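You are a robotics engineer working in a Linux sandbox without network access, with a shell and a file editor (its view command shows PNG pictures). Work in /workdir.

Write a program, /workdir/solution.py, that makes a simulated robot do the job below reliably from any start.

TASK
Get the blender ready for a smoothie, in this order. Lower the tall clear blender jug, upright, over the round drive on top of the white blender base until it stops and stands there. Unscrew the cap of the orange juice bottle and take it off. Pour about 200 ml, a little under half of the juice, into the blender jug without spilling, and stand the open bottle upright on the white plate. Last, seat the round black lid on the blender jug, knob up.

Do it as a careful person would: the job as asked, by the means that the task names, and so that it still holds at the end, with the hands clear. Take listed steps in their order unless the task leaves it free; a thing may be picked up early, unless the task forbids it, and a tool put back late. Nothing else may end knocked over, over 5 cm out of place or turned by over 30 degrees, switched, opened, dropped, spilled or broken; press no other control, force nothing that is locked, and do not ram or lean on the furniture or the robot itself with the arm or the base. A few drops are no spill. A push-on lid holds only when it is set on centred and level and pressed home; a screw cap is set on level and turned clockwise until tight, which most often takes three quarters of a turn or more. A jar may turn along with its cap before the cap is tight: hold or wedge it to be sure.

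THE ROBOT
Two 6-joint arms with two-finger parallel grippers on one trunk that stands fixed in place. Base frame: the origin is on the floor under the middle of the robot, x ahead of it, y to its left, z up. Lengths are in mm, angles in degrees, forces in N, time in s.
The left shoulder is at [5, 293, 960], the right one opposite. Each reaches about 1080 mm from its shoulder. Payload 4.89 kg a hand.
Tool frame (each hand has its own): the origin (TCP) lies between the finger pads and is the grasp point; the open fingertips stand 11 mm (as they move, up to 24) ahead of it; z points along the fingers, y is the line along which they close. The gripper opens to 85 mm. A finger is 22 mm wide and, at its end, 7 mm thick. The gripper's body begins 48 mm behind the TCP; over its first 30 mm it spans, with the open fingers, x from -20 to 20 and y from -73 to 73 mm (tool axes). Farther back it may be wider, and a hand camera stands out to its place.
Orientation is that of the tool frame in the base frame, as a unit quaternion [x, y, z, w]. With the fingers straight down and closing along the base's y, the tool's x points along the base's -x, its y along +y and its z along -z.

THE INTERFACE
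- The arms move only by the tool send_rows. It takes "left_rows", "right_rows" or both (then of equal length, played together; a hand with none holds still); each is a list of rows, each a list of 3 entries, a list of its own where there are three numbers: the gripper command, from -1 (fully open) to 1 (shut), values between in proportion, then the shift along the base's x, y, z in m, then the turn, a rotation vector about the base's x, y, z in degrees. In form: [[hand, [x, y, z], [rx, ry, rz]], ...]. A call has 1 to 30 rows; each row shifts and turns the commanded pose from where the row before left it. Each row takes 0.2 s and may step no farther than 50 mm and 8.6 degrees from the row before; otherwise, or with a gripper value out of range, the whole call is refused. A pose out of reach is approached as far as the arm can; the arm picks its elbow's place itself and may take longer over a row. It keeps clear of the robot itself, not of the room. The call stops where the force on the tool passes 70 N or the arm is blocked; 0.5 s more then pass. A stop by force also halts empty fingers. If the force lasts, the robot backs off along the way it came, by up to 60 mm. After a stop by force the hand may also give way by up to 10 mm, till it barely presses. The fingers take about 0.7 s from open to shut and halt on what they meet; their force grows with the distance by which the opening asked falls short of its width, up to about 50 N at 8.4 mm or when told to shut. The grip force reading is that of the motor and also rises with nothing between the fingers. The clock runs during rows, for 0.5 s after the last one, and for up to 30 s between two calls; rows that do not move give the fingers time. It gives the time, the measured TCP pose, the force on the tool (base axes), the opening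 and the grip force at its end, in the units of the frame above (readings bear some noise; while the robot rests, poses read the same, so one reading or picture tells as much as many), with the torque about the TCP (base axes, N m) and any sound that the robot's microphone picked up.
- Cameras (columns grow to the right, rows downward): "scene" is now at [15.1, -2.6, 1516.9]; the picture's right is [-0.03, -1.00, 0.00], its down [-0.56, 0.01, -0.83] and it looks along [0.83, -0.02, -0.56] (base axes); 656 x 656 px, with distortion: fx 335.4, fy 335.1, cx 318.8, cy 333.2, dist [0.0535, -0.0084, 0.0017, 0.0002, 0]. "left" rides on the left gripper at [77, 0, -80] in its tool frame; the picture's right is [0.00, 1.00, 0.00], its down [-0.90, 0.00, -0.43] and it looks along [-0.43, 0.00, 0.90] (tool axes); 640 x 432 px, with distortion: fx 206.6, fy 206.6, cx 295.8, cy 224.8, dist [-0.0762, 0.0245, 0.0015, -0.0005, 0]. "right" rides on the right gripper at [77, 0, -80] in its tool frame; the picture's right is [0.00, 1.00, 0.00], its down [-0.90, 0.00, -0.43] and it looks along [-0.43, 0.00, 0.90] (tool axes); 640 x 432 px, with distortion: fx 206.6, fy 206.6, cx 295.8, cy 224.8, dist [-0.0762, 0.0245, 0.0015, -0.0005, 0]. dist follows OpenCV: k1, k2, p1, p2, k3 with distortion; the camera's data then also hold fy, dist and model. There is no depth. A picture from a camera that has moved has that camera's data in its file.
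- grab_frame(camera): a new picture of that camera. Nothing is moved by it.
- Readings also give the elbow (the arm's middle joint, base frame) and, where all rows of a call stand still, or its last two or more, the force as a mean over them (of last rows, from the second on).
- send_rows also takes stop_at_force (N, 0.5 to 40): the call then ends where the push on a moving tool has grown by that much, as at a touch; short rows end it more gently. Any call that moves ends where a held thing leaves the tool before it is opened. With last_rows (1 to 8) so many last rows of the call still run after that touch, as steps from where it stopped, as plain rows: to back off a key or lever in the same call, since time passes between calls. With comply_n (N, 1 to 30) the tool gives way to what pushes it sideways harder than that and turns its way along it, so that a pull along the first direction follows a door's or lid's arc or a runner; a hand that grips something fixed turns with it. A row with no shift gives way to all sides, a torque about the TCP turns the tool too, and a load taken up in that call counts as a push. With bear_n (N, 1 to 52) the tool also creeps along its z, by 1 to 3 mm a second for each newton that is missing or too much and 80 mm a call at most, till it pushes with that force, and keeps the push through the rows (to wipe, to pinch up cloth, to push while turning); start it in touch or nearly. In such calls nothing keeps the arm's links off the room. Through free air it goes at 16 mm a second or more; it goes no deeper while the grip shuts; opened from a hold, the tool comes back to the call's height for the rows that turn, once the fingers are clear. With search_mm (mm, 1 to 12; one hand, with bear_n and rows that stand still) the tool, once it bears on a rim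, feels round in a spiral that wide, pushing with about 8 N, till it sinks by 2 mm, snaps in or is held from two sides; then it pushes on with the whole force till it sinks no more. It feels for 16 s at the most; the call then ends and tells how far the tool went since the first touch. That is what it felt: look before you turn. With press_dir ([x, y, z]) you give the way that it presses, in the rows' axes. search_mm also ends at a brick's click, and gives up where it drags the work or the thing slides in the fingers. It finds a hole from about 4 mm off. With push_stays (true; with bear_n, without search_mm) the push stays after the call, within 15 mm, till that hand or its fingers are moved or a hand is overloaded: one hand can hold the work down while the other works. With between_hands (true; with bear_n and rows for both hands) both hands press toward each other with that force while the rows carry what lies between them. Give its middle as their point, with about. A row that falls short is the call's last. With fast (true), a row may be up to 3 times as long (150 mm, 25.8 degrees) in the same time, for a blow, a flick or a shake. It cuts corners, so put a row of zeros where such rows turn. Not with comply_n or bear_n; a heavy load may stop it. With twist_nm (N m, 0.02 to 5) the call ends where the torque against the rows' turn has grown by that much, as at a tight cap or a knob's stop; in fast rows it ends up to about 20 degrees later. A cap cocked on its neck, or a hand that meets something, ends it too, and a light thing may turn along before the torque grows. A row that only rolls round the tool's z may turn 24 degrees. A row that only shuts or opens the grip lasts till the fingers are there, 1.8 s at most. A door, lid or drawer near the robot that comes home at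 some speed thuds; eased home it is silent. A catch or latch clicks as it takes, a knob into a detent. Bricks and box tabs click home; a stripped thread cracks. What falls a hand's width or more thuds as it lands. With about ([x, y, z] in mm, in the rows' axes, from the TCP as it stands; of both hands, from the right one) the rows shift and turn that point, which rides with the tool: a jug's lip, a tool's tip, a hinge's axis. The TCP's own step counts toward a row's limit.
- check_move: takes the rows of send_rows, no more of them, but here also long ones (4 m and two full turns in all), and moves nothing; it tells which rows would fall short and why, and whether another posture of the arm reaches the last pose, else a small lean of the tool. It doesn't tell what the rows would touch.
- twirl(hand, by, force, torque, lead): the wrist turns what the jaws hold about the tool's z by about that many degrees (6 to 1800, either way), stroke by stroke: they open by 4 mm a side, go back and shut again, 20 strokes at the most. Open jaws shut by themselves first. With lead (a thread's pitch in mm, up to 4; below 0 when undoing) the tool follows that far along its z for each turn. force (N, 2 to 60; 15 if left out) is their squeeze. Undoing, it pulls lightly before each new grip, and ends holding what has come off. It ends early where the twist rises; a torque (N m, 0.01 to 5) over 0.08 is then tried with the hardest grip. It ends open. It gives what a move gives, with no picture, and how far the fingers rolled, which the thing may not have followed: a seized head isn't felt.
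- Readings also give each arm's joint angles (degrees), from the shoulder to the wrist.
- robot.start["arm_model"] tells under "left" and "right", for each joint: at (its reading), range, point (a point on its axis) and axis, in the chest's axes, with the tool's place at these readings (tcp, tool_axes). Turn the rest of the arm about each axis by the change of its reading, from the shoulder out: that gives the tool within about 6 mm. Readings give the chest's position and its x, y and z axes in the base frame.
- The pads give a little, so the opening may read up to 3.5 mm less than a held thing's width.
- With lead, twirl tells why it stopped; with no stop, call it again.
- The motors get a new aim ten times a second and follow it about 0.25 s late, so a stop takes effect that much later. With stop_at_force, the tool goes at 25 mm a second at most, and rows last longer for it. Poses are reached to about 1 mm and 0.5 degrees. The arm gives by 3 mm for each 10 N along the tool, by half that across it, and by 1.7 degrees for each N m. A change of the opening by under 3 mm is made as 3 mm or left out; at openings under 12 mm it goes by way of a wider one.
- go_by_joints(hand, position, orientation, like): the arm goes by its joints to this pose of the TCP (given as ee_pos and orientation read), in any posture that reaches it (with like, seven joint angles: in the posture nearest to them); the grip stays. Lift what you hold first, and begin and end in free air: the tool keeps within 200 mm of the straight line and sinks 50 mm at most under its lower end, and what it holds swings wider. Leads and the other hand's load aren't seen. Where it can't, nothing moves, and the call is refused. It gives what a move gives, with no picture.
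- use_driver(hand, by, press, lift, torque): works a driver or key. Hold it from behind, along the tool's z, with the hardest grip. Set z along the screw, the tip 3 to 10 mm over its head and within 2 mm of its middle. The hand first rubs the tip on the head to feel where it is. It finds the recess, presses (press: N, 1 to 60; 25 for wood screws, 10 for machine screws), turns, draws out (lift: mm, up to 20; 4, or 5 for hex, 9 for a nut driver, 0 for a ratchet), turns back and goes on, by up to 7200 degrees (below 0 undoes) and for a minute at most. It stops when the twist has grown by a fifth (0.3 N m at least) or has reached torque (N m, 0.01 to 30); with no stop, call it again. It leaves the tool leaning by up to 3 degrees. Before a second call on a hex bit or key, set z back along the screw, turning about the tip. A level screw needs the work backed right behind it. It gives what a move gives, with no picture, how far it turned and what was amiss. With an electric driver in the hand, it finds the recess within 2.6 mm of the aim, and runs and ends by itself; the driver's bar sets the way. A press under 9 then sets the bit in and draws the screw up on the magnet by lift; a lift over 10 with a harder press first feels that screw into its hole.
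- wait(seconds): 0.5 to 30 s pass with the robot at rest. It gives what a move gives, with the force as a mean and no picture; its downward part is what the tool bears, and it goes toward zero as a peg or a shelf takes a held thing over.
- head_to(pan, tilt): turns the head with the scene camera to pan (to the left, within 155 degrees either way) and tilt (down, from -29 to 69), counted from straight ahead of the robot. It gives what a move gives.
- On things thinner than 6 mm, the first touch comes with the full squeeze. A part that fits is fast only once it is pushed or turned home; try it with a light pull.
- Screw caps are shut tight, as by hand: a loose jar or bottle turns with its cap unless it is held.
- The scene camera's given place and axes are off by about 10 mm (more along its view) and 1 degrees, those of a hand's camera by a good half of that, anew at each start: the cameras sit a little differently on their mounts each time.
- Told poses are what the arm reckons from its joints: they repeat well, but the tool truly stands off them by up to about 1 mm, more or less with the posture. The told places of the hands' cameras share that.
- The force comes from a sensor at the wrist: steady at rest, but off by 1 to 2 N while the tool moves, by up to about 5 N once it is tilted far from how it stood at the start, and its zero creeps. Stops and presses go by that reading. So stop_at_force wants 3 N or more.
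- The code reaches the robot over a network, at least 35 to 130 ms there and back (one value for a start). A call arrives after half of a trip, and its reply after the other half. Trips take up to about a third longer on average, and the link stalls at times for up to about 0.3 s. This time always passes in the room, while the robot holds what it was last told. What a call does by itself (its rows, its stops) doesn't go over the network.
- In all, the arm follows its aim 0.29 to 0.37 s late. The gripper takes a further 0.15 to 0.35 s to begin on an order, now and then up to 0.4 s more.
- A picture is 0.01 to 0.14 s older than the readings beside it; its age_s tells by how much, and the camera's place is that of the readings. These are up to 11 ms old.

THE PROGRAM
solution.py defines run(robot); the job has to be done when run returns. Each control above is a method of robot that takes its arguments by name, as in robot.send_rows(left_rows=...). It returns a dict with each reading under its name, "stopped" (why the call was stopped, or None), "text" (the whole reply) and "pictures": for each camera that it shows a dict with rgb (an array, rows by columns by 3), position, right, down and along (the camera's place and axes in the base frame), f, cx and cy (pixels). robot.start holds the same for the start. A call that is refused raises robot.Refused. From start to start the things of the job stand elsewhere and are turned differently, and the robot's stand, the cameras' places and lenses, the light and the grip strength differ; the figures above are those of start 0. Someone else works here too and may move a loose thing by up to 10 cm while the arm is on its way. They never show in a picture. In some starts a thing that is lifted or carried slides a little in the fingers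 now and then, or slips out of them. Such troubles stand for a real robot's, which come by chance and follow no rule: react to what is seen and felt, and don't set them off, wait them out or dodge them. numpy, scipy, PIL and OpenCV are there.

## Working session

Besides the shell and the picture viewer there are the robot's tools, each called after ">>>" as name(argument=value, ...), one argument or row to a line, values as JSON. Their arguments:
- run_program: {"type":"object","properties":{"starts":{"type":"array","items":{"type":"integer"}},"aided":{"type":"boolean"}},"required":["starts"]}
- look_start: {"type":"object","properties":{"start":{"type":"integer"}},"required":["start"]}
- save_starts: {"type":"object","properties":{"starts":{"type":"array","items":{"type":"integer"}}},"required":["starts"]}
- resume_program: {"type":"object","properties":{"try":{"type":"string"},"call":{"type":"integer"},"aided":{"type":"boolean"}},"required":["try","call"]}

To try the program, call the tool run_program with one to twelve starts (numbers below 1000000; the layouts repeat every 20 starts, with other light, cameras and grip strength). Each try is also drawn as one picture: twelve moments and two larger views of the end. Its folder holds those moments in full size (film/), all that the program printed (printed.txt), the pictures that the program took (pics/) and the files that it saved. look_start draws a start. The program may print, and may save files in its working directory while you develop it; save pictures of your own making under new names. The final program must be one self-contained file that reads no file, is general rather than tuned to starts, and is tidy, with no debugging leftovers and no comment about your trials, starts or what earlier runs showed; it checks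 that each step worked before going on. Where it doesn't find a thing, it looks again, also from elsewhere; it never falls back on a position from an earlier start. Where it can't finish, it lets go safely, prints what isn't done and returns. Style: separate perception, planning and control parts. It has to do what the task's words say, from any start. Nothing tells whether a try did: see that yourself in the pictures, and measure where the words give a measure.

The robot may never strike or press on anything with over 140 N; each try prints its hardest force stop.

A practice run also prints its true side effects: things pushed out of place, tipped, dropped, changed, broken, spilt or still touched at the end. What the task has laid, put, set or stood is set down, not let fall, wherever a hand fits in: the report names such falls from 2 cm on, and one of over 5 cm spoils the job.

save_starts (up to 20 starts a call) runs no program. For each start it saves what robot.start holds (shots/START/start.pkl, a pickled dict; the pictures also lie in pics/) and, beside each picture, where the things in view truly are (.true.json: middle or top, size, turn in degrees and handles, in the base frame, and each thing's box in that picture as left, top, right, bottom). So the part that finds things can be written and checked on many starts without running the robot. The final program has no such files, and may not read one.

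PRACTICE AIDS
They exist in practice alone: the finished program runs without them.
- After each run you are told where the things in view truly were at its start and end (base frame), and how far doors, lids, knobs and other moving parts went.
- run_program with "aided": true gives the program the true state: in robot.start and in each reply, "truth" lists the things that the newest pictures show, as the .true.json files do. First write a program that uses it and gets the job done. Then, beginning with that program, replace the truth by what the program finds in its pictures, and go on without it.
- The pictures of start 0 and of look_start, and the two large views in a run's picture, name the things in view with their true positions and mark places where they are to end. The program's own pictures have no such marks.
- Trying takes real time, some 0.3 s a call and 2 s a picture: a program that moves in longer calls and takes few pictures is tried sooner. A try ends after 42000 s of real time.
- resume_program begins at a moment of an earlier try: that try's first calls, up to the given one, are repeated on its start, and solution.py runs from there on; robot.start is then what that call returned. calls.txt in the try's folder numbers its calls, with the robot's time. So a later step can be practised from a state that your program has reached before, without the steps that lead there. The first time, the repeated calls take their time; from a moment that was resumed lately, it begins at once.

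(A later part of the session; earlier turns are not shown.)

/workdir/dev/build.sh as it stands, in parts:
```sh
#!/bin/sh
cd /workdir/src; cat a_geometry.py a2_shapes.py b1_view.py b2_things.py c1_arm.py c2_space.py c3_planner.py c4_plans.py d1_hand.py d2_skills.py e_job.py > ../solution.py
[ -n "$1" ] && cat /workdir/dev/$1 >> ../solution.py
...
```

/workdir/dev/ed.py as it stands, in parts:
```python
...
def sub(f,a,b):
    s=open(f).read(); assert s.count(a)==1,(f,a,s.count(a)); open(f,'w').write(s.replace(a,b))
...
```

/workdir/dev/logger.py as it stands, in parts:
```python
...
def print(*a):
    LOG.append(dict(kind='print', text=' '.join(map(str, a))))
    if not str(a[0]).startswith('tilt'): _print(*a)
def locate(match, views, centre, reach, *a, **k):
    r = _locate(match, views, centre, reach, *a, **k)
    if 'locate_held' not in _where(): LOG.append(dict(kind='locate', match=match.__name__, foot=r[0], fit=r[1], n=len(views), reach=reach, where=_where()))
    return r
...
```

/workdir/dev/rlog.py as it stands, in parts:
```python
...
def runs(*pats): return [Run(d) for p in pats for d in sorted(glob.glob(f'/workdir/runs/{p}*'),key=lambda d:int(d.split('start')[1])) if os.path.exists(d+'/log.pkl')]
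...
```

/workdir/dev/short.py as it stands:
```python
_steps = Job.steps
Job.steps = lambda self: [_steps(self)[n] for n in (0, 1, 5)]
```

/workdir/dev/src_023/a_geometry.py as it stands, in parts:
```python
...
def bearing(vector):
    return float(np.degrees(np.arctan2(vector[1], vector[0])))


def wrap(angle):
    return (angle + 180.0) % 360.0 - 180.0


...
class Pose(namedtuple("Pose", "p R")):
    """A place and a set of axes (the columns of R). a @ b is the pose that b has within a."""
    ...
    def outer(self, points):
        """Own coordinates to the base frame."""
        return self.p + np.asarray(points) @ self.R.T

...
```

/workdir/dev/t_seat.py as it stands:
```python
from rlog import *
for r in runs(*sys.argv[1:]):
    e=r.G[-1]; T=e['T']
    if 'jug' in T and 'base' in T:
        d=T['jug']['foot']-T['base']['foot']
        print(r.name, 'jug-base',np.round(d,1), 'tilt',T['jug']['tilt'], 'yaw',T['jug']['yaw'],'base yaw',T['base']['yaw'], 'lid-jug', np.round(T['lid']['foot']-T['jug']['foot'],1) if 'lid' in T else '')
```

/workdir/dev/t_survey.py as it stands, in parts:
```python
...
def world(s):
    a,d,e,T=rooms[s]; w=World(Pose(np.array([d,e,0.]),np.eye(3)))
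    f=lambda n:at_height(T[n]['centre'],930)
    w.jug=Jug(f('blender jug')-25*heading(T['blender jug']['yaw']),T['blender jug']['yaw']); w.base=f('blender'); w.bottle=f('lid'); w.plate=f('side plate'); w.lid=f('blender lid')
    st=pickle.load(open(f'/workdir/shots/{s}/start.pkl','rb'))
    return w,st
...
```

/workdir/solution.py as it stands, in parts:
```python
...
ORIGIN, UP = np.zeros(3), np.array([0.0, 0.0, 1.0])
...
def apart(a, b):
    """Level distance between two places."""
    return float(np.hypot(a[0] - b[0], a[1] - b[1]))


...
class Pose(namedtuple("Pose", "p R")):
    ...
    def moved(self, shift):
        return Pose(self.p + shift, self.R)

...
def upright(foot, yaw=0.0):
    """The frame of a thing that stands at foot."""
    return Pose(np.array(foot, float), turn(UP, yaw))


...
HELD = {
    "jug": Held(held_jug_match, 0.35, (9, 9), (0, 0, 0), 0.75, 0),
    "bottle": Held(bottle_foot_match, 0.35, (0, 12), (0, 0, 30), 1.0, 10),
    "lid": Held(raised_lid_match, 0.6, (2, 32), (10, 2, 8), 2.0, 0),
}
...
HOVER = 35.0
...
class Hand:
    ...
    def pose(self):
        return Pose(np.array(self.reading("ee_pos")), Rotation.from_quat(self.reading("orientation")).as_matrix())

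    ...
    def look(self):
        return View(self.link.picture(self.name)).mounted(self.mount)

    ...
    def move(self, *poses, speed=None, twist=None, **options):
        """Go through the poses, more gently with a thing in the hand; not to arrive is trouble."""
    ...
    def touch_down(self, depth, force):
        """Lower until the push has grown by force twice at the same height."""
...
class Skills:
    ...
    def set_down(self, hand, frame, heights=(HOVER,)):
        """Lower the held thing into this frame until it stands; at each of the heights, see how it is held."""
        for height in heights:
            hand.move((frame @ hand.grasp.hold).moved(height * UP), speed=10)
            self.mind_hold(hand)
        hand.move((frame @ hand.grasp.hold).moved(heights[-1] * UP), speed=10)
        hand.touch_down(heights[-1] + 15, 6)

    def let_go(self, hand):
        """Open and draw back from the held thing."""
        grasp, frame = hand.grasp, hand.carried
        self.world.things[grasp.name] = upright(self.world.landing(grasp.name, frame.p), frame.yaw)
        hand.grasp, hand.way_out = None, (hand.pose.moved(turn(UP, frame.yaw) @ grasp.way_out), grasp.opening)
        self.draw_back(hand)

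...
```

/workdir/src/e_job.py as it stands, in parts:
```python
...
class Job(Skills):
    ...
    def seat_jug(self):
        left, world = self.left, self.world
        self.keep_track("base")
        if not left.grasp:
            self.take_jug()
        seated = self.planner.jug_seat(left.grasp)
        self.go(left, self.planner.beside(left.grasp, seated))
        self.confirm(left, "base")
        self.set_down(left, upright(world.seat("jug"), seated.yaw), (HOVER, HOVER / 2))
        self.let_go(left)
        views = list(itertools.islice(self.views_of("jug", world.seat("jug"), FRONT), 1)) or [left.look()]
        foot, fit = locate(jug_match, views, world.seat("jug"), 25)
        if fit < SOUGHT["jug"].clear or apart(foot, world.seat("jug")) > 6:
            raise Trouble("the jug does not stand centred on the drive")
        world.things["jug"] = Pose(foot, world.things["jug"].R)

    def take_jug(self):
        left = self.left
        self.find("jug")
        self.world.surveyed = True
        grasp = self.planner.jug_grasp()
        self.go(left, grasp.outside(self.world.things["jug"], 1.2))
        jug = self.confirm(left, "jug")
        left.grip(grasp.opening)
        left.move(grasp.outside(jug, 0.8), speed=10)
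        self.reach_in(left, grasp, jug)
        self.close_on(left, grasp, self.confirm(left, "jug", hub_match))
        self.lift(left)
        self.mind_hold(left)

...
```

```bash
cd /workdir/dev && cat > t_g4.py <<'EOF'
from rlog import *
for r in runs(*sys.argv[1:]):
    out=[];prev=None
    for e in r.L:
        if e['kind']=='grab_frame': prev=e
        if e['kind']=='send_rows' and e['where'].startswith('seat_jug') and e['where'].endswith('close_on/grip'):
            R=e['read']; J=prev['T']['jug']; p=np.array(R['left_ee_pos'])-J['foot']
            M=Rotation.from_quat(R['left_orientation']).as_matrix()
            out.append(f"at {wrap(bearing(p)-J['yaw']):5.0f} r {np.hypot(*p[:2]):.1f} z {p[2]:.0f} pitch {np.degrees(np.arcsin(-M[2,2])):.0f} | {R['left_finger_gap']}")
        elif out and e['kind']=='send_rows' and e['where'].startswith('seat_jug') and e['read']['left_finger_gap']<20 and str(e['read']['left_finger_gap'])!=out[-1].split()[-1]: out.append(str(e['read']['left_finger_gap']))
        elif out and e['kind']=='grab_frame' and 'jug' in e['held'] and 'jug' in e['now']:
            c=Pose(*e['held']['jug'][0]); t=e['now']['jug']
            out.append(f"(t{t['tilt']:.0f} dz{(c.outer([25,0,102.7])-t['raw']['centre'])[2]:.0f})")
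    print(r.name,' '.join(out)[:200])
EOF
python3 t_g4.py 029 022 2>&1
```

```text
029_start4 at   165 r 65.8 z 196 pitch 42 | 8.0 7.2 (t5 dz6) 7.2 (t1 dz-1) 7.2 (t1 dz-1) 7.2 (t1 dz-1) 7.2
029_start7 at   -71 r 65.7 z 194 pitch 50 | 7.3 6.8 (t3 dz2) 6.8 (t1 dz0) 6.8 (t0 dz0) 6.8 (t0 dz1) 6.8
029_start36 at   -93 r 66.0 z 196 pitch 42 | 8.5 7.0 (t4 dz4) 7.0 6.3 (t2 dz6) 5.5 (t2 dz7) 5.5 (t0 dz7) 5.5
029_start121 at   139 r 66.9 z 189 pitch 58 | 5.6 (t3 dz1) 5.6 5.2 (t3 dz-1) 5.2 (t3 dz-0) 5.2 (t0 dz-1) 5.2
029_start215 at  -176 r 65.7 z 188 pitch 58 | 7.3 6.4 (t3 dz3) 6.4 (t5 dz5) 6.4 (t5 dz5) 6.4 (t2 dz3) 6.4
029_start243 at   -96 r 64.7 z 194 pitch 50 | 7.5 (t3 dz1) 7.5 (t0 dz-1) 7.5 (t0 dz0) 7.5 (t1 dz-1) 7.5
029_start405 at    95 r 66.4 z 189 pitch 58 | 7.2 6.8 (t3 dz2) 6.8 (t1 dz-1) 6.8 (t0 dz-0) 6.8 (t1 dz0) 6.8
029_start412 at   180 r 65.5 z 189 pitch 58 | 8.1 7.2 (t3 dz4) 7.2 (t2 dz1) 7.2 (t2 dz1) 7.2 (t0 dz1) 7.2
029_start421 at   140 r 66.3 z 189 pitch 58 | 5.5 (t3 dz3) 5.5 (t0 dz0) 5.5 (t0 dz0) 5.5 (t0 dz-0) 5.5
029_start437 at  -159 r 65.0 z 189 pitch 58 | 7.8 7.0 (t3 dz2) 6.3 (t1 dz5) 6.3 (t1 dz5) 6.3 (t1 dz5) 6.3
029_start448 at   179 r 66.2 z 189 pitch 58 | 7.9 7.2 (t3 dz4) 7.2 (t0 dz0) 7.2 (t0 dz-0) 7.2 (t1 dz1) 7.2
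022_start0 at   177 r 66.5 z 194 pitch 50 | 7.6 7.2 (t3 dz2) 7.2 (t1 dz-2) 7.2 (t1 dz-1) 7.2 (t2 dz-1) 7.2
022_start1 at   142 r 66.6 z 189 pitch 58 | 6.1 (t7 dz9) 6.1 (t1 dz2) 6.1 (t1 dz2) 6.1 (t0 dz1) 6.1
022_start4 at  -180 r 66.1 z 192 pitch 50 | 8.0 7.2 (t3 dz3) 7.2 7.7 (t1 dz-0) 7.7 (t1 dz-0) 7.7 (t0 dz0) 7.7
022_start6 at   -65 r 65.7 z 190 pitch 58 | 6.1 5.5 (t3 dz1) 5.5 (t1 dz-1) 5.5 (t0 dz-1) 5.5 (t0 dz-0) 5.5
022_start8 at   179 r 66.1 z 190 pitch 58 | 7.6 6.7 (t3 dz4) 6.7 (t1 dz-1) 6.7 (t1 dz-1) 6.7 (t0 dz0) 6.7
022_start9 at  -143 r 66.2 z 188 pitch 58 | 6.4 5.8 (t3 dz3) 5.8 (t1 dz-1) 6.1 (t1 dz-1) 6.1 (t1 dz-1) 6.1
022_start11 at   -98 r 65.9 z 188 pitch 58 | 6.8 6.4 (t3 dz3) 6.4 (t1 dz-0) 6.4 (t0 dz1) 6.4 (t1 dz0) 6.4
022_start13 at   119 r 65.2 z 189 pitch 58 | 7.2 6.7 (t3 dz2) 6.7 (t1 dz0) 6.7 (t1 dz0) 6.7 (t1 dz-0) 6.7
022_start14 at   102 r 65.2 z 188 pitch 58 | 8.1 6.7 (t3 dz4) 6.7 (t1 dz-1) 6.7 (t1 dz-0) 6.7 (t1 dz-0) 6.7
022_start15 at  -176 r 66.3 z 188 pitch 58 | 7.2 6.5 (t3 dz4) 6.5 (t1 dz0) 6.5 (t1 dz-0) 6.5 (t0 dz0) 6.5
022_start19 at   174 r 65.7 z 192 pitch 50 | 8.0 7.6 (t3 dz2) 7.6 (t0 dz-1) 7.6 (t1 dz-1) 7.6 (t1 dz-1) 7.6
022_start23 at   -95 r 66.6 z 193 pitch 50 | 7.6 7.3 (t3 dz2) 7.3 (t1 dz-1) 7.3 (t1 dz-1) 7.3 (t1 dz-0) 7.3
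```

```bash
cd /workdir/dev && python3 - <<'EOF'
from ed import *
sub('e_job.py','''        self.set_down(left, upright(world.seat("jug"), seated.yaw), (HOVER, HOVER / 2))
        self.let_go(left)
''','''        self.set_down(left, upright(world.seat("jug"), seated.yaw), (HOVER, HOVER / 2))
        self.centre_jug()
        self.let_go(left)
''')
sub('e_job.py','''    def take_jug(self):
''','''    def centre_jug(self):
        """Once it stands, the jug shows exactly where it is, however it is held; shift it if it is off centre."""
        left, seat = self.left, self.world.seat("jug")
        foot, fit = locate(held_jug_match, [left.look()], seat, 15)
        if fit > HELD["jug"].clear and apart(foot, seat) > 3:
            left.move(left.pose.moved(6 * UP), left.pose.moved(6 * UP + seat - foot), speed=3)
            left.touch_down(20, 6)

    def take_jug(self):
''')
EOF
cat ed.py; grep -n "def centre_jug" -A8 ../src/e_job.py; ./build.sh logger.py; cat short.py >> ../solution.py; cat ../src/c3_planner.py ../src/c2_space.py
```

```text
import os
os.chdir('/workdir/src')
def sub(f,a,b):
    s=open(f).read(); assert s.count(a)==1,(f,a,s.count(a)); open(f,'w').write(s.replace(a,b))
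def cut(f,a,b,new):
    s=open(f).read(); assert s.count(a)==1,(f,a,s.count(a)); i=s.index(a); j=s.index(b,i+1) if b else len(s); open(f,'w').write(s[:i]+new+s[j:])
69:    def centre_jug(self):
70-        """Once it stands, the jug shows exactly where it is, however it is held; shift it if it is off centre."""
71-        left, seat = self.left, self.world.seat("jug")
72-        foot, fit = locate(held_jug_match, [left.look()], seat, 15)
73-        if fit > HELD["jug"].clear and apart(foot, seat) > 3:
74-            left.move(left.pose.moved(6 * UP), left.pose.moved(6 * UP + seat - foot), speed=3)
75-            left.touch_down(20, 6)
76-
77-    def take_jug(self):


# A hand's way through poses with this opening and these balls riding on it. touching names what the hand
# and its load are meant to come close to; other is the other hand's leg, if not as it stands now.
Leg = namedtuple("Leg", "hand poses gap load touching other", defaults=(OPEN, None, (), None))


class Navigator:
    """Judges ways for the hands and finds routes between poses."""

    AMPLE = 25.0

    def __init__(self, start, world, stance):
        """stance(hand) gives a hand as it stands now, as a leg of one pose."""
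        chest = np.array(start["chest position"])
        self.arms = {hand: ArmModel(start["arm_model"][hand], chest) for hand in ("left", "right")}
        self.world, self.stance = world, stance
        self.scatter, self.chance = 0.0, np.random.default_rng(0)

    def body(self, leg):
        """Joint angles along a leg, the balls' centres and radii, and how many balls belong to the arm."""
        poses = [leg.poses[0]]
        for pose in leg.poses[1:]:
            poses += between(poses[-1], pose, 20, 8)
        places, axes = np.array([pose.p for pose in poses]), np.array([pose.R for pose in poses])
        joints, centres, radii = self.arms[leg.hand].solve(places, axes)
        balls = hand_balls(leg.gap) if leg.load is None else np.vstack([hand_balls(leg.gap), leg.load])
        riding = places[:, None] + np.einsum("nij,kj->nki", axes, balls[:, :3])
        return joints, np.concatenate([centres, riding], axis=1), np.r_[radii, balls[:, 3]], len(radii)

    def margins(self, leg):
        """Room to spare along a leg, by what limits it: mm to obstacles, and joint play scaled alike."""
        joints, centres, radii, links = self.body(leg)
        if np.isnan(joints).any() or np.abs(np.diff(joints, axis=0)).max(initial=0) > 60:
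            return {"reach": -FAR}
        limits = self.arms[leg.hand].limits
        margins = {"joints": 3 * np.minimum(joints - limits[:, 0], limits[:, 1] - joints).min()}
        for name, distance in self.world.distances(centres):
            gaps = (distance - radii)[:, 1:links if name in leg.touching else None]
            margins[name] = min(margins.get(name, FAR), gaps.min())
        margins["own arm"] = self.ball_gap(centres[:, 18:], radii[18:], centres[:, :3], radii[:3] + 12)
        other = leg.other or self.stance("left" if leg.hand == "right" else "right")
        _, theirs, their_radii, _ = self.body(other._replace(load=None) if "load" in leg.touching else other)
        margins["other arm"] = self.ball_gap(centres, radii, theirs, their_radii)
        return margins

    @staticmethod
    def ball_gap(centres, radii, others, other_radii):
        spans = np.linalg.norm(centres[:, :, None] - others[:, None], axis=-1)
        return np.nanmin(spans - radii[:, None] - other_radii, initial=FAR)

    def clearance(self, legs, hopeless=-FAR):
        """The least margin on any of the legs; the search ends once that is below hopeless."""
        least = FAR
        for leg in legs:
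            least = min(least, *self.margins(leg).values())
            if least < hopeless:
                break
        return least

    def choose(self, options, legs, what):
        """The best of (dislike, plan) options: the clearance of legs(plan) counts up to AMPLE, less the dislike.

        With scatter, the dislikes are shaken by up to that much, so that a plan that failed is not tried over again.
        """
        options = [(dislike + self.scatter * self.chance.random(), plan) for dislike, plan in options]
        best, merit = None, -FAR
        for dislike, plan in sorted(options, key=lambda option: option[0]):
            if self.AMPLE - dislike <= merit:
                break
            needed = max(2.0, merit + dislike)
            clearance = min(self.clearance(legs(plan), needed), self.AMPLE)
            if clearance > needed:
                best, merit = plan, clearance - dislike
        if best is None:
            raise Trouble(f"there is no clear way {what}")
        return best

    def route(self, hand, goal):
        """Poses that take a hand to goal and keep clear, by way of raised or drawn-back places if need be."""
        now = self.stance(hand)
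        start = now.poses[0]
        wanted = min(self.AMPLE, self.clearance([now, now._replace(poses=[goal])]) - 2)
        best, most = None, -FAR
        for ways in (self.detours(start, goal, now.load is not None), self.wanderings(start, goal)):
            for way in ways:
                clearance = self.clearance([now._replace(poses=[start] + way)])
                if clearance > most + 1:
                    best, most = way, clearance
                if most >= wanted:
                    break
            if most >= np.clip(wanted, -20, 3):
                return best
        raise Trouble(f"there is no clear way for the {hand} hand")

    def wanderings(self, start, goal):
        """Ways to the goal through two places picked at random."""
        rotvec = Rotation.from_matrix(goal.R @ start.R.T).as_rotvec()
        for _ in range(300):
            shifts = self.chance.uniform([-120, -150, -60], [120, 150, 180], (2, 3))
            turns = Rotation.from_rotvec(np.sort(self.chance.random(2))[:, None] * rotvec).as_matrix() @ start.R
            yield [Pose(start.p + shifts[0], turns[0]), Pose(goal.p + shifts[1], turns[1]), goal]

    def detours(self, start, goal, laden):
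        """Ways to the goal, the best first: short ones, on which a load rises straight up over the counter."""
        front = self.world.room.p[0]
        top = max(start.p[2], goal.p[2])
        half = Rotation.from_matrix(goal.R @ start.R.T).as_rotvec() / 2
        midway = Rotation.from_rotvec(half).as_matrix() @ start.R
        ways = []
        for z, x in itertools.product(top + np.array([0, 40, 90, 150, 220]), front + np.array([FAR, 170, 90, 45, 20])):
            first, last = (np.array([min(pose.p[0], x), pose.p[1], z]) for pose in (start, goal))
            middle = (first + last) / 2
            ways += [[Pose(first, start.R), Pose(last, goal.R)], [Pose(first, start.R)], [Pose(last, goal.R)],
                     [Pose(middle, midway)], [Pose(first, goal.R)], [Pose(last, start.R)]]
            for spot in np.linspace(first, middle, 4 if laden else 1):
                ways += [[Pose(at_height(spot, start.p[2]), start.R), Pose(spot, start.R)]]
            if not laden:
                steep = tool_axes(0, 70)
                ways += [[Pose(middle, steep)], [Pose(first, steep), Pose(last, steep)]]

        def cost(way):
            places = np.array([pose.p for pose in (start, *way, goal)])
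            shifts = np.diff(places, axis=0)
            slant = np.clip(shifts[:, 2], 0, np.hypot(shifts[:, 0], shifts[:, 1])).sum()
            brink = np.maximum(front + 70 - places[1:-1, 0], 0).sum()
            return np.linalg.norm(shifts, axis=1).sum() + 10 * len(way) + laden * (3 * slant + brink)

        return [way + [goal] for way in sorted([[], *ways], key=cost)]


def hand_balls(gap):
    """Balls (x, y, z, radius in the tool frame) that cover a gripper and its camera."""
    balls = [(0, 0, -105, 38), (0, 0, -72, 27), (78, 0, -97, 23), (52, 0, -105, 14), (-42, 0, -105, 30)]
    for side in (1, -1):
        balls += [(0, side * (gap / 2 + 3), fingertip(gap) - 10, 12), (0, side * (gap / 2 + 6), -15, 14),
                  (0, side * (gap / 2 + 16), -42, 17), (0, side * (gap / 4 + 34), -68, 19)]
    return np.array(balls, float)


def sized(points, radius):
    points = np.atleast_2d(points)
    return np.column_stack([points, np.full(len(points), float(radius))])


def ring(radius, height, count, thickness):
    return sized(circle(ORIGIN, radius, height, count)[0], thickness)


# Balls that cover the things while they are carried, in each thing's own frame.
BALLS = {
    "jug": np.vstack([ring(COLLAR_RADIUS - 11, 12, 12, 13), sized(np.outer([65, 105, 145], UP), 65),
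                      ring(JUG_RADIUS - 10, JUG_HEIGHT - 12, 16, 14), sized(handle_points(ORIGIN, 0.0), 12)]),
    "bottle": np.vstack([ring(BOTTLE_RADIUS - 10, 10, 8, 11), sized(np.outer([40, 65, 90, 110, 128], UP), 36),
                         sized(152 * UP, 28), sized(np.outer([170, 186], UP), NECK_RADIUS + 2)]),
    "lid": ring(LID_RADIUS - 10, 13, 24, 13),
    "cap": ring(CAP_RADIUS - 8, 8, 6, 9),
}

# Upright cylinders that cover the things while they stand: the part's name, its foot, radius and height.
POSTS = {
    "jug": [("jug", ORIGIN, COLLAR_RADIUS + 6, 45), ("jug", 45 * UP, JUG_RADIUS, JUG_HEIGHT - 45),
            ("handle", [80, 0, 65], 12, 125), ("handle", [107, 0, 75], 12, 108)],
    "base": [("base", ORIGIN, BASE_RADIUS + 28, 115), ("base", ORIGIN, BASE_RADIUS - 8, BASE_HEIGHT)],
    "bottle": [("bottle", ORIGIN, BOTTLE_RADIUS + 1, 160), ("bottle", ORIGIN, CAP_RADIUS + 4, CAP_TOP)],
    "plate": [("plate", ORIGIN, PLATE_RADIUS + 1, PLATE_HEIGHT)],
    "lid": [("lid", ORIGIN, LID_RADIUS + 2, LID_EDGE + 6), ("lid", ORIGIN, KNOB_RADIUS + 2, LID_HEIGHT)],
    "cap": [("cap", ORIGIN, CAP_RADIUS, CAP_HEIGHT)],
}


def box_distance(points, low, high):
    beyond = np.maximum(np.asarray(low) - points, points - np.asarray(high))
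    return np.linalg.norm(np.maximum(beyond, 0), axis=-1) + np.minimum(beyond.max(axis=-1), 0)


def post_distance(points, foot, radius, height):
    """Signed distance to an upright cylinder."""
    radial = np.linalg.norm(points[..., :2] - foot[:2], axis=-1) - radius
    axial = np.maximum(foot[2] - points[..., 2], points[..., 2] - foot[2] - height)
    return np.hypot(np.maximum(radial, 0), np.maximum(axial, 0)) + np.minimum(np.maximum(radial, axial), 0)


# Where three of the things belong: on which other thing, and how far above its foot.
SEATS = {"jug": ("base", BASE_HEIGHT), "bottle": ("plate", PLATE_FLOOR), "lid": ("jug", JUG_HEIGHT - LID_PLUG)}


def supports(foot):
    """The parts that lie under a thing which has its foot at this height."""
    tops = {0: ("counter",), PLATE_FLOOR: ("counter", "plate"), BASE_HEIGHT: ("base",),
            BASE_HEIGHT + JUG_HEIGHT: ("jug", "handle")}
    return tops[min(tops, key=lambda top: abs(COUNTER_Z + top - foot[2]))]


class World:
    """Where the room and the standing things are believed to be, and which things have been lost from sight."""

    def __init__(self):
        self.room = None
        self.things = {}
        self.lost = set()
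        self.surveyed = False

    def counter(self, x, y):
        """A place on the counter, from its front edge and the side wall."""
        return self.room.outer([x, y, COUNTER_Z])

    def seat(self, name):
        """Where a thing's foot belongs."""
        below, height = SEATS[name]
        return self.things[below].p + height * UP

    def landing(self, name, place):
        """Where a thing's foot comes to stand when it is let go above this place."""
        seated = name in SEATS and apart(place, self.seat(name)) < 60
        return at_height(place, self.seat(name)[2] if seated else COUNTER_Z)

    def distances(self, points):
        """Name and signed distance of every obstacle, for an array of points."""
        local = self.room.inner(points)
        for name, (low, high) in FURNITURE.items():
            yield name, box_distance(local, low, high)
        if not self.surveyed:
            yield "things not found yet", box_distance(local, [-30, 0, 0], [FAR, FAR, COUNTER_Z + JUG_HEIGHT])
        for thing, frame in self.things.items():
            for name, foot, radius, height in POSTS[thing]:
                yield name, post_distance(points, frame.outer(foot), radius, height)
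        yield "trunk", box_distance(points, [-90, -520, 0], [170, 520, 810])
        yield "mast", post_distance(points, np.array([-30.0, 0, 0]), 65, 1620)
```

>>> run_program(
  starts=[36,215,437,16,121,412],
  aided=true,
)

```text
start 36: the program ran to its end; ended at 199 s after 125 calls; force stops 0; side effects: none; picture: runs/030_start36/film.png
truly, at the start (base frame, mm): blender jug middle [509.0, 76.0, 1033.0], turned 4.0 degrees; blender middle [875.0, 96.0, 1005.0], turned 160.0 degrees; orange juice bottle middle [496.0, -147.0, 1029.0], turned -126.0 degrees; side plate middle [512.0, -327.0, 940.0], turned -99.0 degrees; blender lid middle [495.0, 328.0, 949.0], turned 106.0 degrees; lid middle [496.0, -147.0, 1123.0], turned -126.0 degrees
truly, at the end (base frame, mm): blender jug middle [901.0, 85.0, 1183.0], turned -20.0 degrees; blender middle [875.0, 96.0, 1005.0], turned 160.0 degrees; orange juice bottle middle [496.0, -147.0, 1029.0], turned -126.0 degrees; side plate middle [512.0, -327.0, 940.0], turned -99.0 degrees; blender lid middle [879.0, 94.0, 1292.0], turned 73.0 degrees; lid middle [496.0, -147.0, 1123.0], turned -126.0 degrees; sandwich press switch middle [619.0, 260.0, 958.0], turned to -7.0 degrees (shut -7.0, open 7.0); cereal beaker middle [510.0, 570.0, 985.0], turned 90.0 degrees; bread bin lid middle [735.0, -370.0, 1046.0], turned to -0.0 degrees (shut 0.0, open 78.0); sandwich press plate middle [733.0, 370.0, 1023.0], turned to -0.0 degrees (shut 0.0, open 100.0)
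truly, parts that move: sandwich press switch turns from -7 (shut) to 7 (open) degrees: -7 at the start, -7 to -7 on the way, -7 at the end; bread bin lid turns from 0 (shut) to 78 (open) degrees: -0 at the start, -0 to -0 on the way, -0 at the end; sandwich press plate turns from 0 (shut) to 100 (open) degrees: -0 at the start, -0 to -0 on the way, -0 at the end; blender drive turns from 0 (shut) to 180 (open) degrees: -0 at the start, -0 to -0 on the way, -0 at the end; blender speed dial turns from 0 (shut) to 120 (open) degrees: 0 at the start, 0 to 0 on the way, 0 at the end; air fryer timer dial turns from 0 (shut) to 270 (open) degrees: 0 at the start, 0 to 0 on the way, 0 at the end
The blender is ready.

start 215: the program ran to its end; ended at 200 s after 124 calls; force stops 0; side effects: none; picture: runs/030_start215/film.png
truly, at the start (base frame, mm): blender jug middle [582.0, 181.0, 1033.0], turned 85.0 degrees; blender middle [770.0, -20.0, 1005.0], turned -90.0 degrees; orange juice bottle middle [572.0, -138.0, 1029.0], turned -19.0 degrees; side plate middle [589.0, -410.0, 940.0], turned 87.0 degrees; blender lid middle [538.0, 437.0, 949.0], turned -90.0 degrees; lid middle [572.0, -138.0, 1123.0], turned -19.0 degrees
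truly, at the end (base frame, mm): blender jug middle [785.0, -1.0, 1183.0], turned 52.0 degrees; blender middle [770.0, -20.0, 1005.0], turned -90.0 degrees; orange juice bottle middle [572.0, -138.0, 1029.0], turned -19.0 degrees; side plate middle [589.0, -410.0, 940.0], turned 87.0 degrees; blender lid middle [770.0, -21.0, 1292.0], turned -155.0 degrees; lid middle [572.0, -138.0, 1123.0], turned -19.0 degrees; sandwich press switch middle [669.0, 260.0, 958.0], turned to -7.0 degrees (shut -7.0, open 7.0); cereal beaker middle [560.0, 570.0, 985.0], turned 90.0 degrees; bread bin lid middle [785.0, -370.0, 1046.0], turned to -0.0 degrees (shut 0.0, open 78.0); sandwich press plate middle [783.0, 370.0, 1023.0], turned to -0.0 degrees (shut 0.0, open 100.0)
truly, parts that move: sandwich press switch turns from -7 (shut) to 7 (open) degrees: -7 at the start, -7 to -7 on the way, -7 at the end; blender drive turns from 0 (shut) to 180 (open) degrees: 0 at the start, 0 to 0 on the way, -0 at the end; bread bin lid turns from 0 (shut) to 78 (open) degrees: -0 at the start, -0 to -0 on the way, -0 at the end; blender speed dial turns from 0 (shut) to 120 (open) degrees: 0 at the start, 0 to 0 on the way, 0 at the end; sandwich press plate turns from 0 (shut) to 100 (open) degrees: -0 at the start, -0 to -0 on the way, -0 at the end; air fryer timer dial turns from 0 (shut) to 270 (open) degrees: 0 at the start, 0 to 0 on the way, 0 at the end; air fryer basket slides from 0 (shut) to 195 (open) mm: 0 at the start, 0 to 0 on the way, 0 at the end; air fryer temperature dial turns from 0 (shut) to 270 (open) degrees: 0 at the start, 0 to 0 on the way, 0 at the end
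The blender is ready.

start 437: the program ran to its end; ended at 188 s after 121 calls; force stops 0; side effects: none; picture: runs/030_start437/film.png
truly, at the start (base frame, mm): blender jug middle [570.0, 81.0, 1033.0], turned 69.0 degrees; blender middle [825.0, 94.0, 1005.0], turned -86.0 degrees; orange juice bottle middle [505.0, -131.0, 1029.0], turned 169.0 degrees; side plate middle [567.0, -323.0, 940.0], turned 84.0 degrees; blender lid middle [535.0, 346.0, 949.0], turned -16.0 degrees; lid middle [505.0, -131.0, 1123.0], turned 169.0 degrees
truly, at the end (base frame, mm): blender jug middle [844.0, 111.0, 1183.0], turned 48.0 degrees; blender middle [825.0, 94.0, 1005.0], turned -86.0 degrees; orange juice bottle middle [505.0, -131.0, 1029.0], turned 169.0 degrees; side plate middle [567.0, -323.0, 940.0], turned 84.0 degrees; blender lid middle [828.0, 92.0, 1292.0], turned -86.0 degrees; lid middle [505.0, -131.0, 1123.0], turned 169.0 degrees; sandwich press switch middle [669.0, 260.0, 958.0], turned to -7.0 degrees (shut -7.0, open 7.0); cereal beaker middle [560.0, 570.0, 985.0], turned 90.0 degrees; bread bin lid middle [785.0, -370.0, 1046.0], turned to -0.0 degrees (shut 0.0, open 78.0); sandwich press plate middle [783.0, 370.0, 1023.0], turned to -0.0 degrees (shut 0.0, open 100.0)
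truly, parts that move: sandwich press switch turns from -7 (shut) to 7 (open) degrees: -7 at the start, -7 to -7 on the way, -7 at the end; bread bin lid turns from 0 (shut) to 78 (open) degrees: -0 at the start, -0 to -0 on the way, -0 at the end; blender speed dial turns from 0 (shut) to 120 (open) degrees: 0 at the start, 0 to 0 on the way, 0 at the end; blender drive turns from 0 (shut) to 180 (open) degrees: 0 at the start, 0 to 0 on the way, -0 at the end; sandwich press plate turns from 0 (shut) to 100 (open) degrees: -0 at the start, -0 to -0 on the way, -0 at the end; air fryer timer dial turns from 0 (shut) to 270 (open) degrees: 0 at the start, 0 to 0 on the way, 0 at the end
The blender is ready.

start 16: the program ran to its end; ended at 201 s after 123 calls; force stops 0; side effects: none; picture: runs/030_start16/film.png
truly, at the start (base frame, mm): blender jug middle [509.0, 76.0, 1033.0], turned 4.0 degrees; blender middle [875.0, 96.0, 1005.0], turned 160.0 degrees; orange juice bottle middle [496.0, -147.0, 1029.0], turned -126.0 degrees; side plate middle [512.0, -327.0, 940.0], turned -99.0 degrees; blender lid middle [495.0, 328.0, 949.0], turned 106.0 degrees; lid middle [496.0, -147.0, 1123.0], turned -126.0 degrees
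truly, at the end (base frame, mm): blender jug middle [900.0, 88.0, 1183.0], turned -14.0 degrees; blender middle [875.0, 96.0, 1005.0], turned 160.0 degrees; orange juice bottle middle [496.0, -147.0, 1029.0], turned -126.0 degrees; side plate middle [512.0, -327.0, 940.0], turned -99.0 degrees; blender lid middle [875.0, 95.0, 1292.0], turned 75.0 degrees; lid middle [496.0, -147.0, 1123.0], turned -126.0 degrees; sandwich press switch middle [619.0, 260.0, 958.0], turned to -7.0 degrees (shut -7.0, open 7.0); cereal beaker middle [510.0, 570.0, 985.0], turned 90.0 degrees; bread bin lid middle [735.0, -370.0, 1046.0], turned to -0.0 degrees (shut 0.0, open 78.0); sandwich press plate middle [733.0, 370.0, 1023.0], turned to -0.0 degrees (shut 0.0, open 100.0)
truly, parts that move: sandwich press switch turns from -7 (shut) to 7 (open) degrees: -7 at the start, -7 to -7 on the way, -7 at the end; bread bin lid turns from 0 (shut) to 78 (open) degrees: -0 at the start, -0 to -0 on the way, -0 at the end; sandwich press plate turns from 0 (shut) to 100 (open) degrees: -0 at the start, -0 to -0 on the way, -0 at the end; blender drive turns from 0 (shut) to 180 (open) degrees: -0 at the start, -0 to -0 on the way, 0 at the end; blender speed dial turns from 0 (shut) to 120 (open) degrees: 0 at the start, 0 to 0 on the way, 0 at the end; air fryer timer dial turns from 0 (shut) to 270 (open) degrees: 0 at the start, 0 to 0 on the way, 0 at the end
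The blender is ready.

start 121: the program ran to its end; ended at 197 s after 122 calls; force stops 0; side effects: none; picture: runs/030_start121/film.png
truly, at the start (base frame, mm): blender jug middle [578.0, 99.0, 1033.0], turned 84.0 degrees; blender middle [770.0, -20.0, 1005.0], turned -90.0 degrees; orange juice bottle middle [539.0, -70.0, 1029.0], turned -109.0 degrees; side plate middle [557.0, -381.0, 940.0], turned 80.0 degrees; blender lid middle [541.0, 410.0, 949.0], turned -114.0 degrees; lid middle [539.0, -70.0, 1123.0], turned -109.0 degrees
truly, at the end (base frame, mm): blender jug middle [770.0, 3.0, 1183.0], turned 92.0 degrees; blender middle [770.0, -20.0, 1005.0], turned -90.0 degrees; orange juice bottle middle [539.0, -70.0, 1029.0], turned -109.0 degrees; side plate middle [557.0, -381.0, 940.0], turned 80.0 degrees; blender lid middle [771.0, -22.0, 1292.0], turned -179.0 degrees; lid middle [539.0, -70.0, 1123.0], turned -109.0 degrees; sandwich press switch middle [669.0, 260.0, 958.0], turned to -7.0 degrees (shut -7.0, open 7.0); cereal beaker middle [560.0, 570.0, 985.0], turned 90.0 degrees; bread bin lid middle [785.0, -370.0, 1046.0], turned to -0.0 degrees (shut 0.0, open 78.0); sandwich press plate middle [783.0, 370.0, 1023.0], turned to -0.0 degrees (shut 0.0, open 100.0)
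truly, parts that move: sandwich press switch turns from -7 (shut) to 7 (open) degrees: -7 at the start, -7 to -7 on the way, -7 at the end; sandwich press plate turns from 0 (shut) to 100 (open) degrees: -0 at the start, -0 to -0 on the way, -0 at the end; blender drive turns from 0 (shut) to 180 (open) degrees: 0 at the start, 0 to 0 on the way, 0 at the end; bread bin lid turns from 0 (shut) to 78 (open) degrees: -0 at the start, -0 to -0 on the way, -0 at the end; blender speed dial turns from 0 (shut) to 120 (open) degrees: 0 at the start, 0 to 0 on the way, 0 at the end; air fryer timer dial turns from 0 (shut) to 270 (open) degrees: 0 at the start, 0 to 0 on the way, 0 at the end; air fryer basket slides from 0 (shut) to 195 (open) mm: 0 at the start, 0 to 0 on the way, 0 at the end; air fryer temperature dial turns from 0 (shut) to 270 (open) degrees: 0 at the start, 0 to 0 on the way, 0 at the end
The blender is ready.

start 412: the program ran to its end; ended at 372 s after 236 calls; force stops 0; side effects: none; picture: runs/030_start412/film.png
truly, at the start (base frame, mm): blender jug middle [580.0, 95.0, 1033.0], turned 90.0 degrees; blender middle [760.0, -20.0, 1005.0], turned -82.0 degrees; orange juice bottle middle [520.0, -237.0, 1029.0], turned 132.0 degrees; side plate middle [573.0, -478.0, 940.0], turned -101.0 degrees; blender lid middle [566.0, 365.0, 949.0], turned 114.0 degrees; lid middle [520.0, -237.0, 1123.0], turned 132.0 degrees
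truly, at the end (base frame, mm): blender jug middle [795.0, 5.0, 1183.0], turned 67.0 degrees; blender middle [761.0, -21.0, 1005.0], turned -81.0 degrees; orange juice bottle middle [520.0, -237.0, 1029.0], turned 132.0 degrees; side plate middle [573.0, -478.0, 940.0], turned -101.0 degrees; blender lid middle [785.0, -18.0, 1292.0], turned 106.0 degrees; lid middle [520.0, -237.0, 1123.0], turned 132.0 degrees; air fryer timer dial middle [618.0, 675.0, 1160.0], turned to 0.0 degrees (shut 0.0, open 270.0); cereal beaker middle [560.0, 520.0, 985.0], turned 90.0 degrees; blender speed dial middle [669.0, -36.0, 1015.0], turned to 0.2 degrees (shut 0.0, open 120.0); sandwich press switch middle [669.0, 210.0, 958.0], turned to -7.0 degrees (shut -7.0, open 7.0); sandwich press plate middle [783.0, 320.0, 1023.0], turned to -0.0 degrees (shut 0.0, open 100.0)
truly, parts that move: air fryer timer dial turns from 0 (shut) to 270 (open) degrees: 0 at the start, 0 to 0 on the way, 0 at the end; sandwich press plate turns from 0 (shut) to 100 (open) degrees: -0 at the start, -0 to -0 on the way, -0 at the end; blender drive turns from 0 (shut) to 180 (open) degrees: 0 at the start, 0 to 0.4 on the way, 0.4 at the end; blender speed dial turns from 0 (shut) to 120 (open) degrees: 0 at the start, 0 to 0.7 on the way, 0.2 at the end; bread bin lid turns from 0 (shut) to 78 (open) degrees: -0 at the start, -0 to -0 on the way, -0 at the end; sandwich press switch turns from -7 (shut) to 7 (open) degrees: -7 at the start, -7 to -7 on the way, -7 at the end; air fryer basket slides from 0 (shut) to 195 (open) mm: 0 at the start, 0 to 0 on the way, 0 at the end; air fryer temperature dial turns from 0 (shut) to 270 (open) degrees: 0 at the start, 0 to 0 on the way, 0 at the end
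Trying again: the lid slipped out of the left hand.
Trying again: the lid is not to be seen on the jug.
Trying again: the lid came down on the jug's rim.
The blender is ready.
```

```bash
cd /workdir/dev && python3 t_seat.py 030; python3 rlog.py 030_start412 seat_lid moves | cut -c1-175 | awk '!s[$0]++' | grep -v "look/wait" | head -130
```

```text
030_start16 jug-base [  0.7  -2.  150.3] tilt 0 yaw -14.0 base yaw 160.0 lid-jug [ -0.7   1.  192.2]
030_start36 jug-base [  2.5  -2.4 150.3] tilt 0 yaw -20.0 base yaw 160.0 lid-jug [  1.5   0.4 192.2]
030_start121 jug-base [  0.9  -2.  150.3] tilt 0 yaw 92.0 base yaw -90.0 lid-jug [  0.1  -0.  192.2]
030_start215 jug-base [ -0.4  -0.7 150.3] tilt 0 yaw 52.0 base yaw -90.0 lid-jug [  0.4  -0.3 192.2]
030_start412 jug-base [ 24.2   3.  150.3] tilt 0 yaw 67.0 base yaw -81.0 lid-jug [ -0.2   0.  192.2]
030_start437 jug-base [  2.3  -1.6 150.3] tilt 0 yaw 48.0 base yaw -86.0 lid-jug [  0.7  -0.4 192.2]
== 030_start412
82 at_lid/take_lid/find/views/go/move l [501.1, 226.3, 1227.2] [-0.6, -0.3, 0.5] 85.2  
84 seat_lid/take_lid/find lid 1 0.71 [0.3 0.6 0.5]
85 at_lid/take_lid/find/views/go/move l [553.3, 213.1, 1226.1] [-0.3, -0.4, -0.2] 85.2  
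87 seat_lid/take_lid/find lid 2 0.65 [0.9 0.6 0.5]
88 seat_lid/take_lid/go/move l [517.0, 360.7, 1050.3] [-0.3, -0.1, 0.4] 85.2  
90 lid/take_lid/confirm/confirm/sight close_lid 1 0.43 [0.3 0.2 0.5]
91 seat_lid/take_lid/grip l [517.2, 360.7, 1049.2] [-0.6, -0.1, 0.4] 66.4  
92 seat_lid/take_lid/move l [547.8, 364.3, 1004.1] [-0.8, 0.1, 0.8] 66.4  
94 lid/take_lid/confirm/confirm/sight close_lid 1 0.54 [0.2 0.2 0.5]
95 t_lid/take_lid/reach_in/creep/move l [563.1, 364.1, 981.4] [-1.1, 0.4, 0.9] 66.4  
97 lid/take_lid/confirm/confirm/sight close_lid 1 0.51 [ 0.4 -0.5  0.5]
98 seat_lid/take_lid/close_on/grip l [563.2, 364.2, 981.8] [-0.8, 0.1, 0.7] 50.8  
99 seat_lid/take_lid/lift/shift/move l [563.8, 364.3, 1016.3] [-0.7, 0.3, -0.5] 50.8  
100 seat_lid/bring/go/move l [514.7, 300.5, 1016.6] [-0.6, 0.4, 0.0] 50.4  
101 seat_lid/bring/go/move l [515.1, 300.9, 1360.7] [-0.6, 0.3, -0.8] 50.1  
102 seat_lid/bring/go/move l [729.4, 15.7, 1360.7] [-0.3, 0.5, 0.2] 17.9 stopped in row 17 (left hand): the held thing left the tool; the comma thud
  >> Trying again: the lid slipped out of the left hand.
105 seat_lid/take_lid/go/grip l [700.9, 29.5, 1405.6] [-0.1, 0.2, 0.4] 85.2  
106 seat_lid/take_lid/go/move l [682.6, 9.6, 1393.4] [-0.4, 0.4, 0.5] 85.2  
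  >> Trying again: the lid is not to be seen on the jug.
109 at_lid/take_lid/find/views/go/move l [640.7, 9.8, 1393.2] [-0.3, 0.5, 0.5] 85.2  
110 at_lid/take_lid/find/views/go/move l [650.5, -66.7, 1181.7] [-0.5, 0.3, 0.5] 85.2  
112 seat_lid/take_lid/find lid 1 0.22 [13.4 99.8  0.5]
113 at_lid/take_lid/find/views/go/move l [599.5, -63.0, 1225.8] [-0.5, 0.0, 0.4] 85.2  
115 seat_lid/take_lid/find lid 1 0.21 [ 97.9 102.9   0.5]
116 at_lid/take_lid/find/views/go/move l [534.3, 206.7, 1226.3] [-0.7, -0.3, 0.3] 85.2  
118 seat_lid/take_lid/find lid 1 0.25 [ 74.9 273.6   0.5]
119 at_lid/take_lid/find/views/go/move l [491.5, 238.2, 1226.6] [-0.4, 0.2, 0.1] 85.2  
121 seat_lid/take_lid/find lid 1 0.22 [-86.2 345.7   0.5]
122 at_lid/take_lid/find/views/go/move l [535.0, 356.6, 1227.0] [-0.3, 0.2, 0.1] 85.2  
124 seat_lid/take_lid/find lid 1 0.27 [ 77.5 535.3   0.5]
125 at_lid/take_lid/find/views/go/move l [491.5, 387.5, 1226.2] [-0.1, -0.1, 0.6] 85.2  
127 seat_lid/take_lid/find lid 1 0.23 [-47.7 501.2   0.5]
128 at_lid/take_lid/find/views/go/move l [535.1, 55.8, 1225.9] [-0.7, 0.4, 0.1] 85.2  
130 seat_lid/take_lid/find lid 1 0.21 [-25.3 238.    0.5]
131 at_lid/take_lid/find/views/go/move l [491.4, 87.7, 1226.5] [-0.5, -0.1, 0.1] 85.2  
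133 seat_lid/take_lid/find lid 1 0.33 [ 92.3 120.7   0.5]
134 at_lid/take_lid/find/views/go/move l [554.6, 297.6, 1226.9] [-0.6, -0.2, 0.0] 85.2  
136 seat_lid/take_lid/find lid 1 0.25 [-17.1 364.7   0.5]
137 at_lid/take_lid/find/views/go/move l [511.8, 327.9, 1226.7] [-0.3, 0.1, 0.6] 85.2  
139 seat_lid/take_lid/find lid 1 0.25 [-80.8 358.8   0.5]
140 at_lid/take_lid/find/views/go/move l [554.1, 66.5, 1226.3] [-0.6, 0.0, 0.0] 85.2  
142 seat_lid/take_lid/find lid 1 0.23 [-21.8 238.6   0.5]
143 at_lid/take_lid/find/views/go/move l [511.7, 98.0, 1226.4] [-0.2, 0.1, 0.1] 85.2  
145 seat_lid/take_lid/find lid 1 0.33 [ 94.4 121.5   0.5]
146 at_lid/take_lid/find/views/go/move l [588.2, -92.2, 1197.4] [-0.5, 0.0, 0.2] 85.2  
148 seat_lid/take_lid/find lid 1 0.49 [2.1 0.9 0.5]
149 at_lid/take_lid/find/views/go/move l [486.5, -83.5, 1226.4] [-0.4, 0.2, 0.3] 85.2  
150 at_lid/take_lid/find/views/go/move l [458.5, -76.5, 1226.2] [-0.4, 0.4, 0.1] 85.2  
152 seat_lid/take_lid/find lid 2 0.52 [0.6 0.9 0.5]
153 seat_lid/take_lid/go/move l [548.0, -27.4, 1049.2] [-0.9, 0.3, 1.0] 85.2  
155 lid/take_lid/confirm/confirm/sight close_lid 1 0.44 [1.7 1.  0.5]
156 seat_lid/take_lid/grip l [548.1, -27.3, 1049.0] [-0.8, 0.2, 0.8] 66.4  
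157 seat_lid/take_lid/move l [576.2, -10.1, 1004.3] [-1.1, 0.2, 0.7] 66.4  
159 lid/take_lid/confirm/confirm/sight close_lid 1 0.51 [ 1.4 -0.2  0.5]
160 t_lid/take_lid/reach_in/creep/move l [588.0, -1.0, 981.7] [-0.9, -0.2, 0.8] 66.4  
162 lid/take_lid/confirm/confirm/sight close_lid 1 0.50 [ 1.4 -0.2  0.5]
163 seat_lid/take_lid/close_on/grip l [588.1, -1.1, 982.0] [-0.9, 0.1, 0.5] 52.0  
164 seat_lid/take_lid/lift/shift/move l [588.3, -0.9, 1016.1] [-0.7, -0.1, -0.7] 52.0  
165 seat_lid/bring/go/move l [588.6, -1.2, 1360.7] [-1.1, 0.3, -0.8] 51.6  
166 seat_lid/bring/go/move l [758.4, -20.4, 1362.0] [-0.2, 0.2, -0.2] 51.6  
168   held lid centre err [ 2.6 -0.7 -1. ] tilt 5 gap 51.6
169 seat_lid/bring/go/move l [759.9, -21.3, 1360.1] [0.0, 0.6, 0.0] 51.6  
170 seat_lid/set_down/move l [760.1, -21.4, 1359.3] [-0.3, 0.7, -0.1] 51.6  
172   held lid centre err [-1.8  0.2  1.6] tilt 0 gap 51.6
173 seat_lid/set_down/move l [759.0, -21.5, 1360.4] [-0.5, 0.3, -0.1] 51.6  
174 seat_lid/set_down/touch_down l [758.8, -21.0, 1336.7] [-0.1, 0.2, 1.6] 51.6 stopped in row 21 (left hand): the force on the tool changed by as muc 
175 seat_lid/set_down/touch_down l [758.9, -21.0, 1336.7] [-0.4, 0.5, 1.5] 51.6 stopped in row 6 (left hand): the force on the tool changed by as much 
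176 seat_lid/lift/shift/move l [759.6, -21.4, 1371.1] [-0.3, 0.0, -0.3] 51.6  
  >> Trying again: the lid came down on the jug's rim.
177 seat_lid/put_away/bring/go/move l [559.4, -21.1, 1371.4] [-0.5, 0.1, -0.2] 51.2  
178 seat_lid/put_away/bring/go/move l [549.2, -43.6, 1015.6] [-0.7, 0.1, 0.3] 51.2  
179 seat_lid/put_away/set_down/move l [549.2, -43.6, 1015.7] [-0.6, 0.1, -0.2] 51.2  
181   held lid centre err [1.  0.3 0.7] tilt 1 gap 51.2
182 seat_lid/put_away/set_down/move l [549.1, -44.6, 1015.2] [-0.6, 0.1, 0.1] 51.2  
183 t_lid/put_away/set_down/touch_down l [548.5, -44.6, 981.5] [-0.8, 0.4, 1.3] 51.2 stopped in row 27 (left hand): the force on the tool changed by as muc 
184 t_lid/put_away/set_down/touch_down l [548.3, -44.7, 981.5] [-1.1, 0.3, 0.9] 51.2 stopped in row 5 (left hand): the force on the tool changed by as much 
185 lid/put_away/let_go/draw_back/grip l [548.4, -44.8, 981.7] [-0.6, 0.0, 0.7] 66.0  
186 lid/put_away/let_go/draw_back/move l [516.7, -44.2, 1026.6] [-0.8, 0.6, 0.8] 66.0  
187 _lid/keep_track/find/views/go/grip l [516.8, -44.2, 1026.5] [-0.7, 0.1, 0.7] 84.8  
188 _lid/keep_track/find/views/go/move l [603.0, -21.7, 1371.9] [-0.5, 0.5, 0.4] 84.8  
190 seat_lid/keep_track/find jug 1 0.78 [ 0.2 -0.7 -0.3]
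191 _lid/keep_track/find/views/go/move l [673.3, 93.1, 1371.7] [-0.1, 0.2, 0.2] 84.8  
193 seat_lid/keep_track/find jug 2 0.77 [-0.6 -0.4 -0.3]
194 rack/find/handle_yaw/views/go/move l [744.8, 134.3, 1371.7] [0.3, 0.9, 0.1] 84.8  
197 at_lid/take_lid/find/views/go/move l [416.5, -122.0, 1226.2] [-0.2, 0.1, 0.6] 84.8  
199 seat_lid/take_lid/find lid 1 0.68 [-0.6  1.   0.5]
200 at_lid/take_lid/find/views/go/move l [415.6, -120.7, 1226.2] [-0.6, 0.1, 0.3] 84.8  
202 seat_lid/take_lid/find lid 2 0.66 [-0.6  1.2  0.5]
203 seat_lid/take_lid/go/move l [452.7, -100.1, 1226.8] [-0.7, 0.0, 0.6] 84.8  
204 seat_lid/take_lid/go/move l [497.4, -79.8, 1041.0] [-1.0, 0.2, 0.9] 84.8  
206 lid/take_lid/confirm/confirm/sight close_lid 1 0.49 [1.  1.  0.5]
207 seat_lid/take_lid/grip l [497.4, -79.8, 1041.2] [-1.1, 0.3, 0.9] 66.0  
208 seat_lid/take_lid/move l [529.5, -57.9, 1000.8] [-0.9, 0.3, 1.2] 66.0  
210 lid/take_lid/confirm/confirm/sight close_lid 1 0.56 [0.5 0.1 0.5]
211 t_lid/take_lid/reach_in/creep/move l [545.4, -48.3, 980.8] [-0.9, -0.1, 0.7] 66.0  
213 lid/take_lid/confirm/confirm/sight close_lid 1 0.52 [ 0.3 -0.4  0.5]
214 seat_lid/take_lid/close_on/grip l [545.3, -48.4, 981.0] [-0.7, 0.1, 1.1] 50.4  
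215 seat_lid/take_lid/lift/shift/move l [545.3, -48.3, 1016.0] [-0.7, 0.2, -0.5] 50.4  
216 seat_lid/bring/go/move l [544.8, -47.8, 1360.5] [-0.5, 0.4, -0.2] 50.4  
217 seat_lid/bring/go/move l [779.8, -17.4, 1359.9] [-0.8, 0.3, 0.2] 50.4  
219   held lid centre err [-0.4  0.4  0.4] tilt 0 gap 50.4
220 seat_lid/bring/go/move l [781.5, -18.4, 1359.7] [-0.5, 0.0, 0.1] 50.4  
221 seat_lid/set_down/move l [781.5, -18.2, 1359.9] [-0.5, 0.2, 0.0] 50.4  
223   held lid centre err [-2.  -0.5  1.5] tilt 0 gap 50.4
224 seat_lid/set_down/move l [780.4, -18.2, 1359.0] [-0.7, 0.3, -0.2] 50.4  
225 seat_lid/set_down/touch_down l [780.7, -18.5, 1324.1] [-0.9, 0.1, 1.5] 50.4 stopped in row 29 (left hand): the force on the tool changed by as muc 
226 seat_lid/set_down/touch_down l [780.7, -18.5, 1324.1] [-1.5, 0.5, 1.6] 50.4 stopped in row 5 (left hand): the force on the tool changed by as much 
227 seat_lid/press l [779.0, -18.0, 1323.9] [3.8, -2.0, 19.6] 50.4  
228 seat_lid/press/shift/move l [779.8, -18.3, 1324.2] [-1.3, 0.5, 4.0] 50.4  
230   held lid centre err [-1.4 -0.1  1.8] tilt 0 gap 50.4
231 seat_lid/let_go/draw_back/grip l [780.5, -18.3, 1321.9] [-0.9, 0.5, 0.7] 66.4  
232 seat_lid/let_go/draw_back/move l [742.4, -18.2, 1364.7] [-0.4, 0.2, 0.9] 66.4  
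235 seat_lid/rest/go/grip l [742.5, -18.1, 1364.8] [-0.6, 0.0, 0.8] 85.2  
236 seat_lid/rest/go/move l [460.2, 329.3, 1329.6] [-0.1, 0.0, 0.1] 85.2  
  >> The blender is ready.
```

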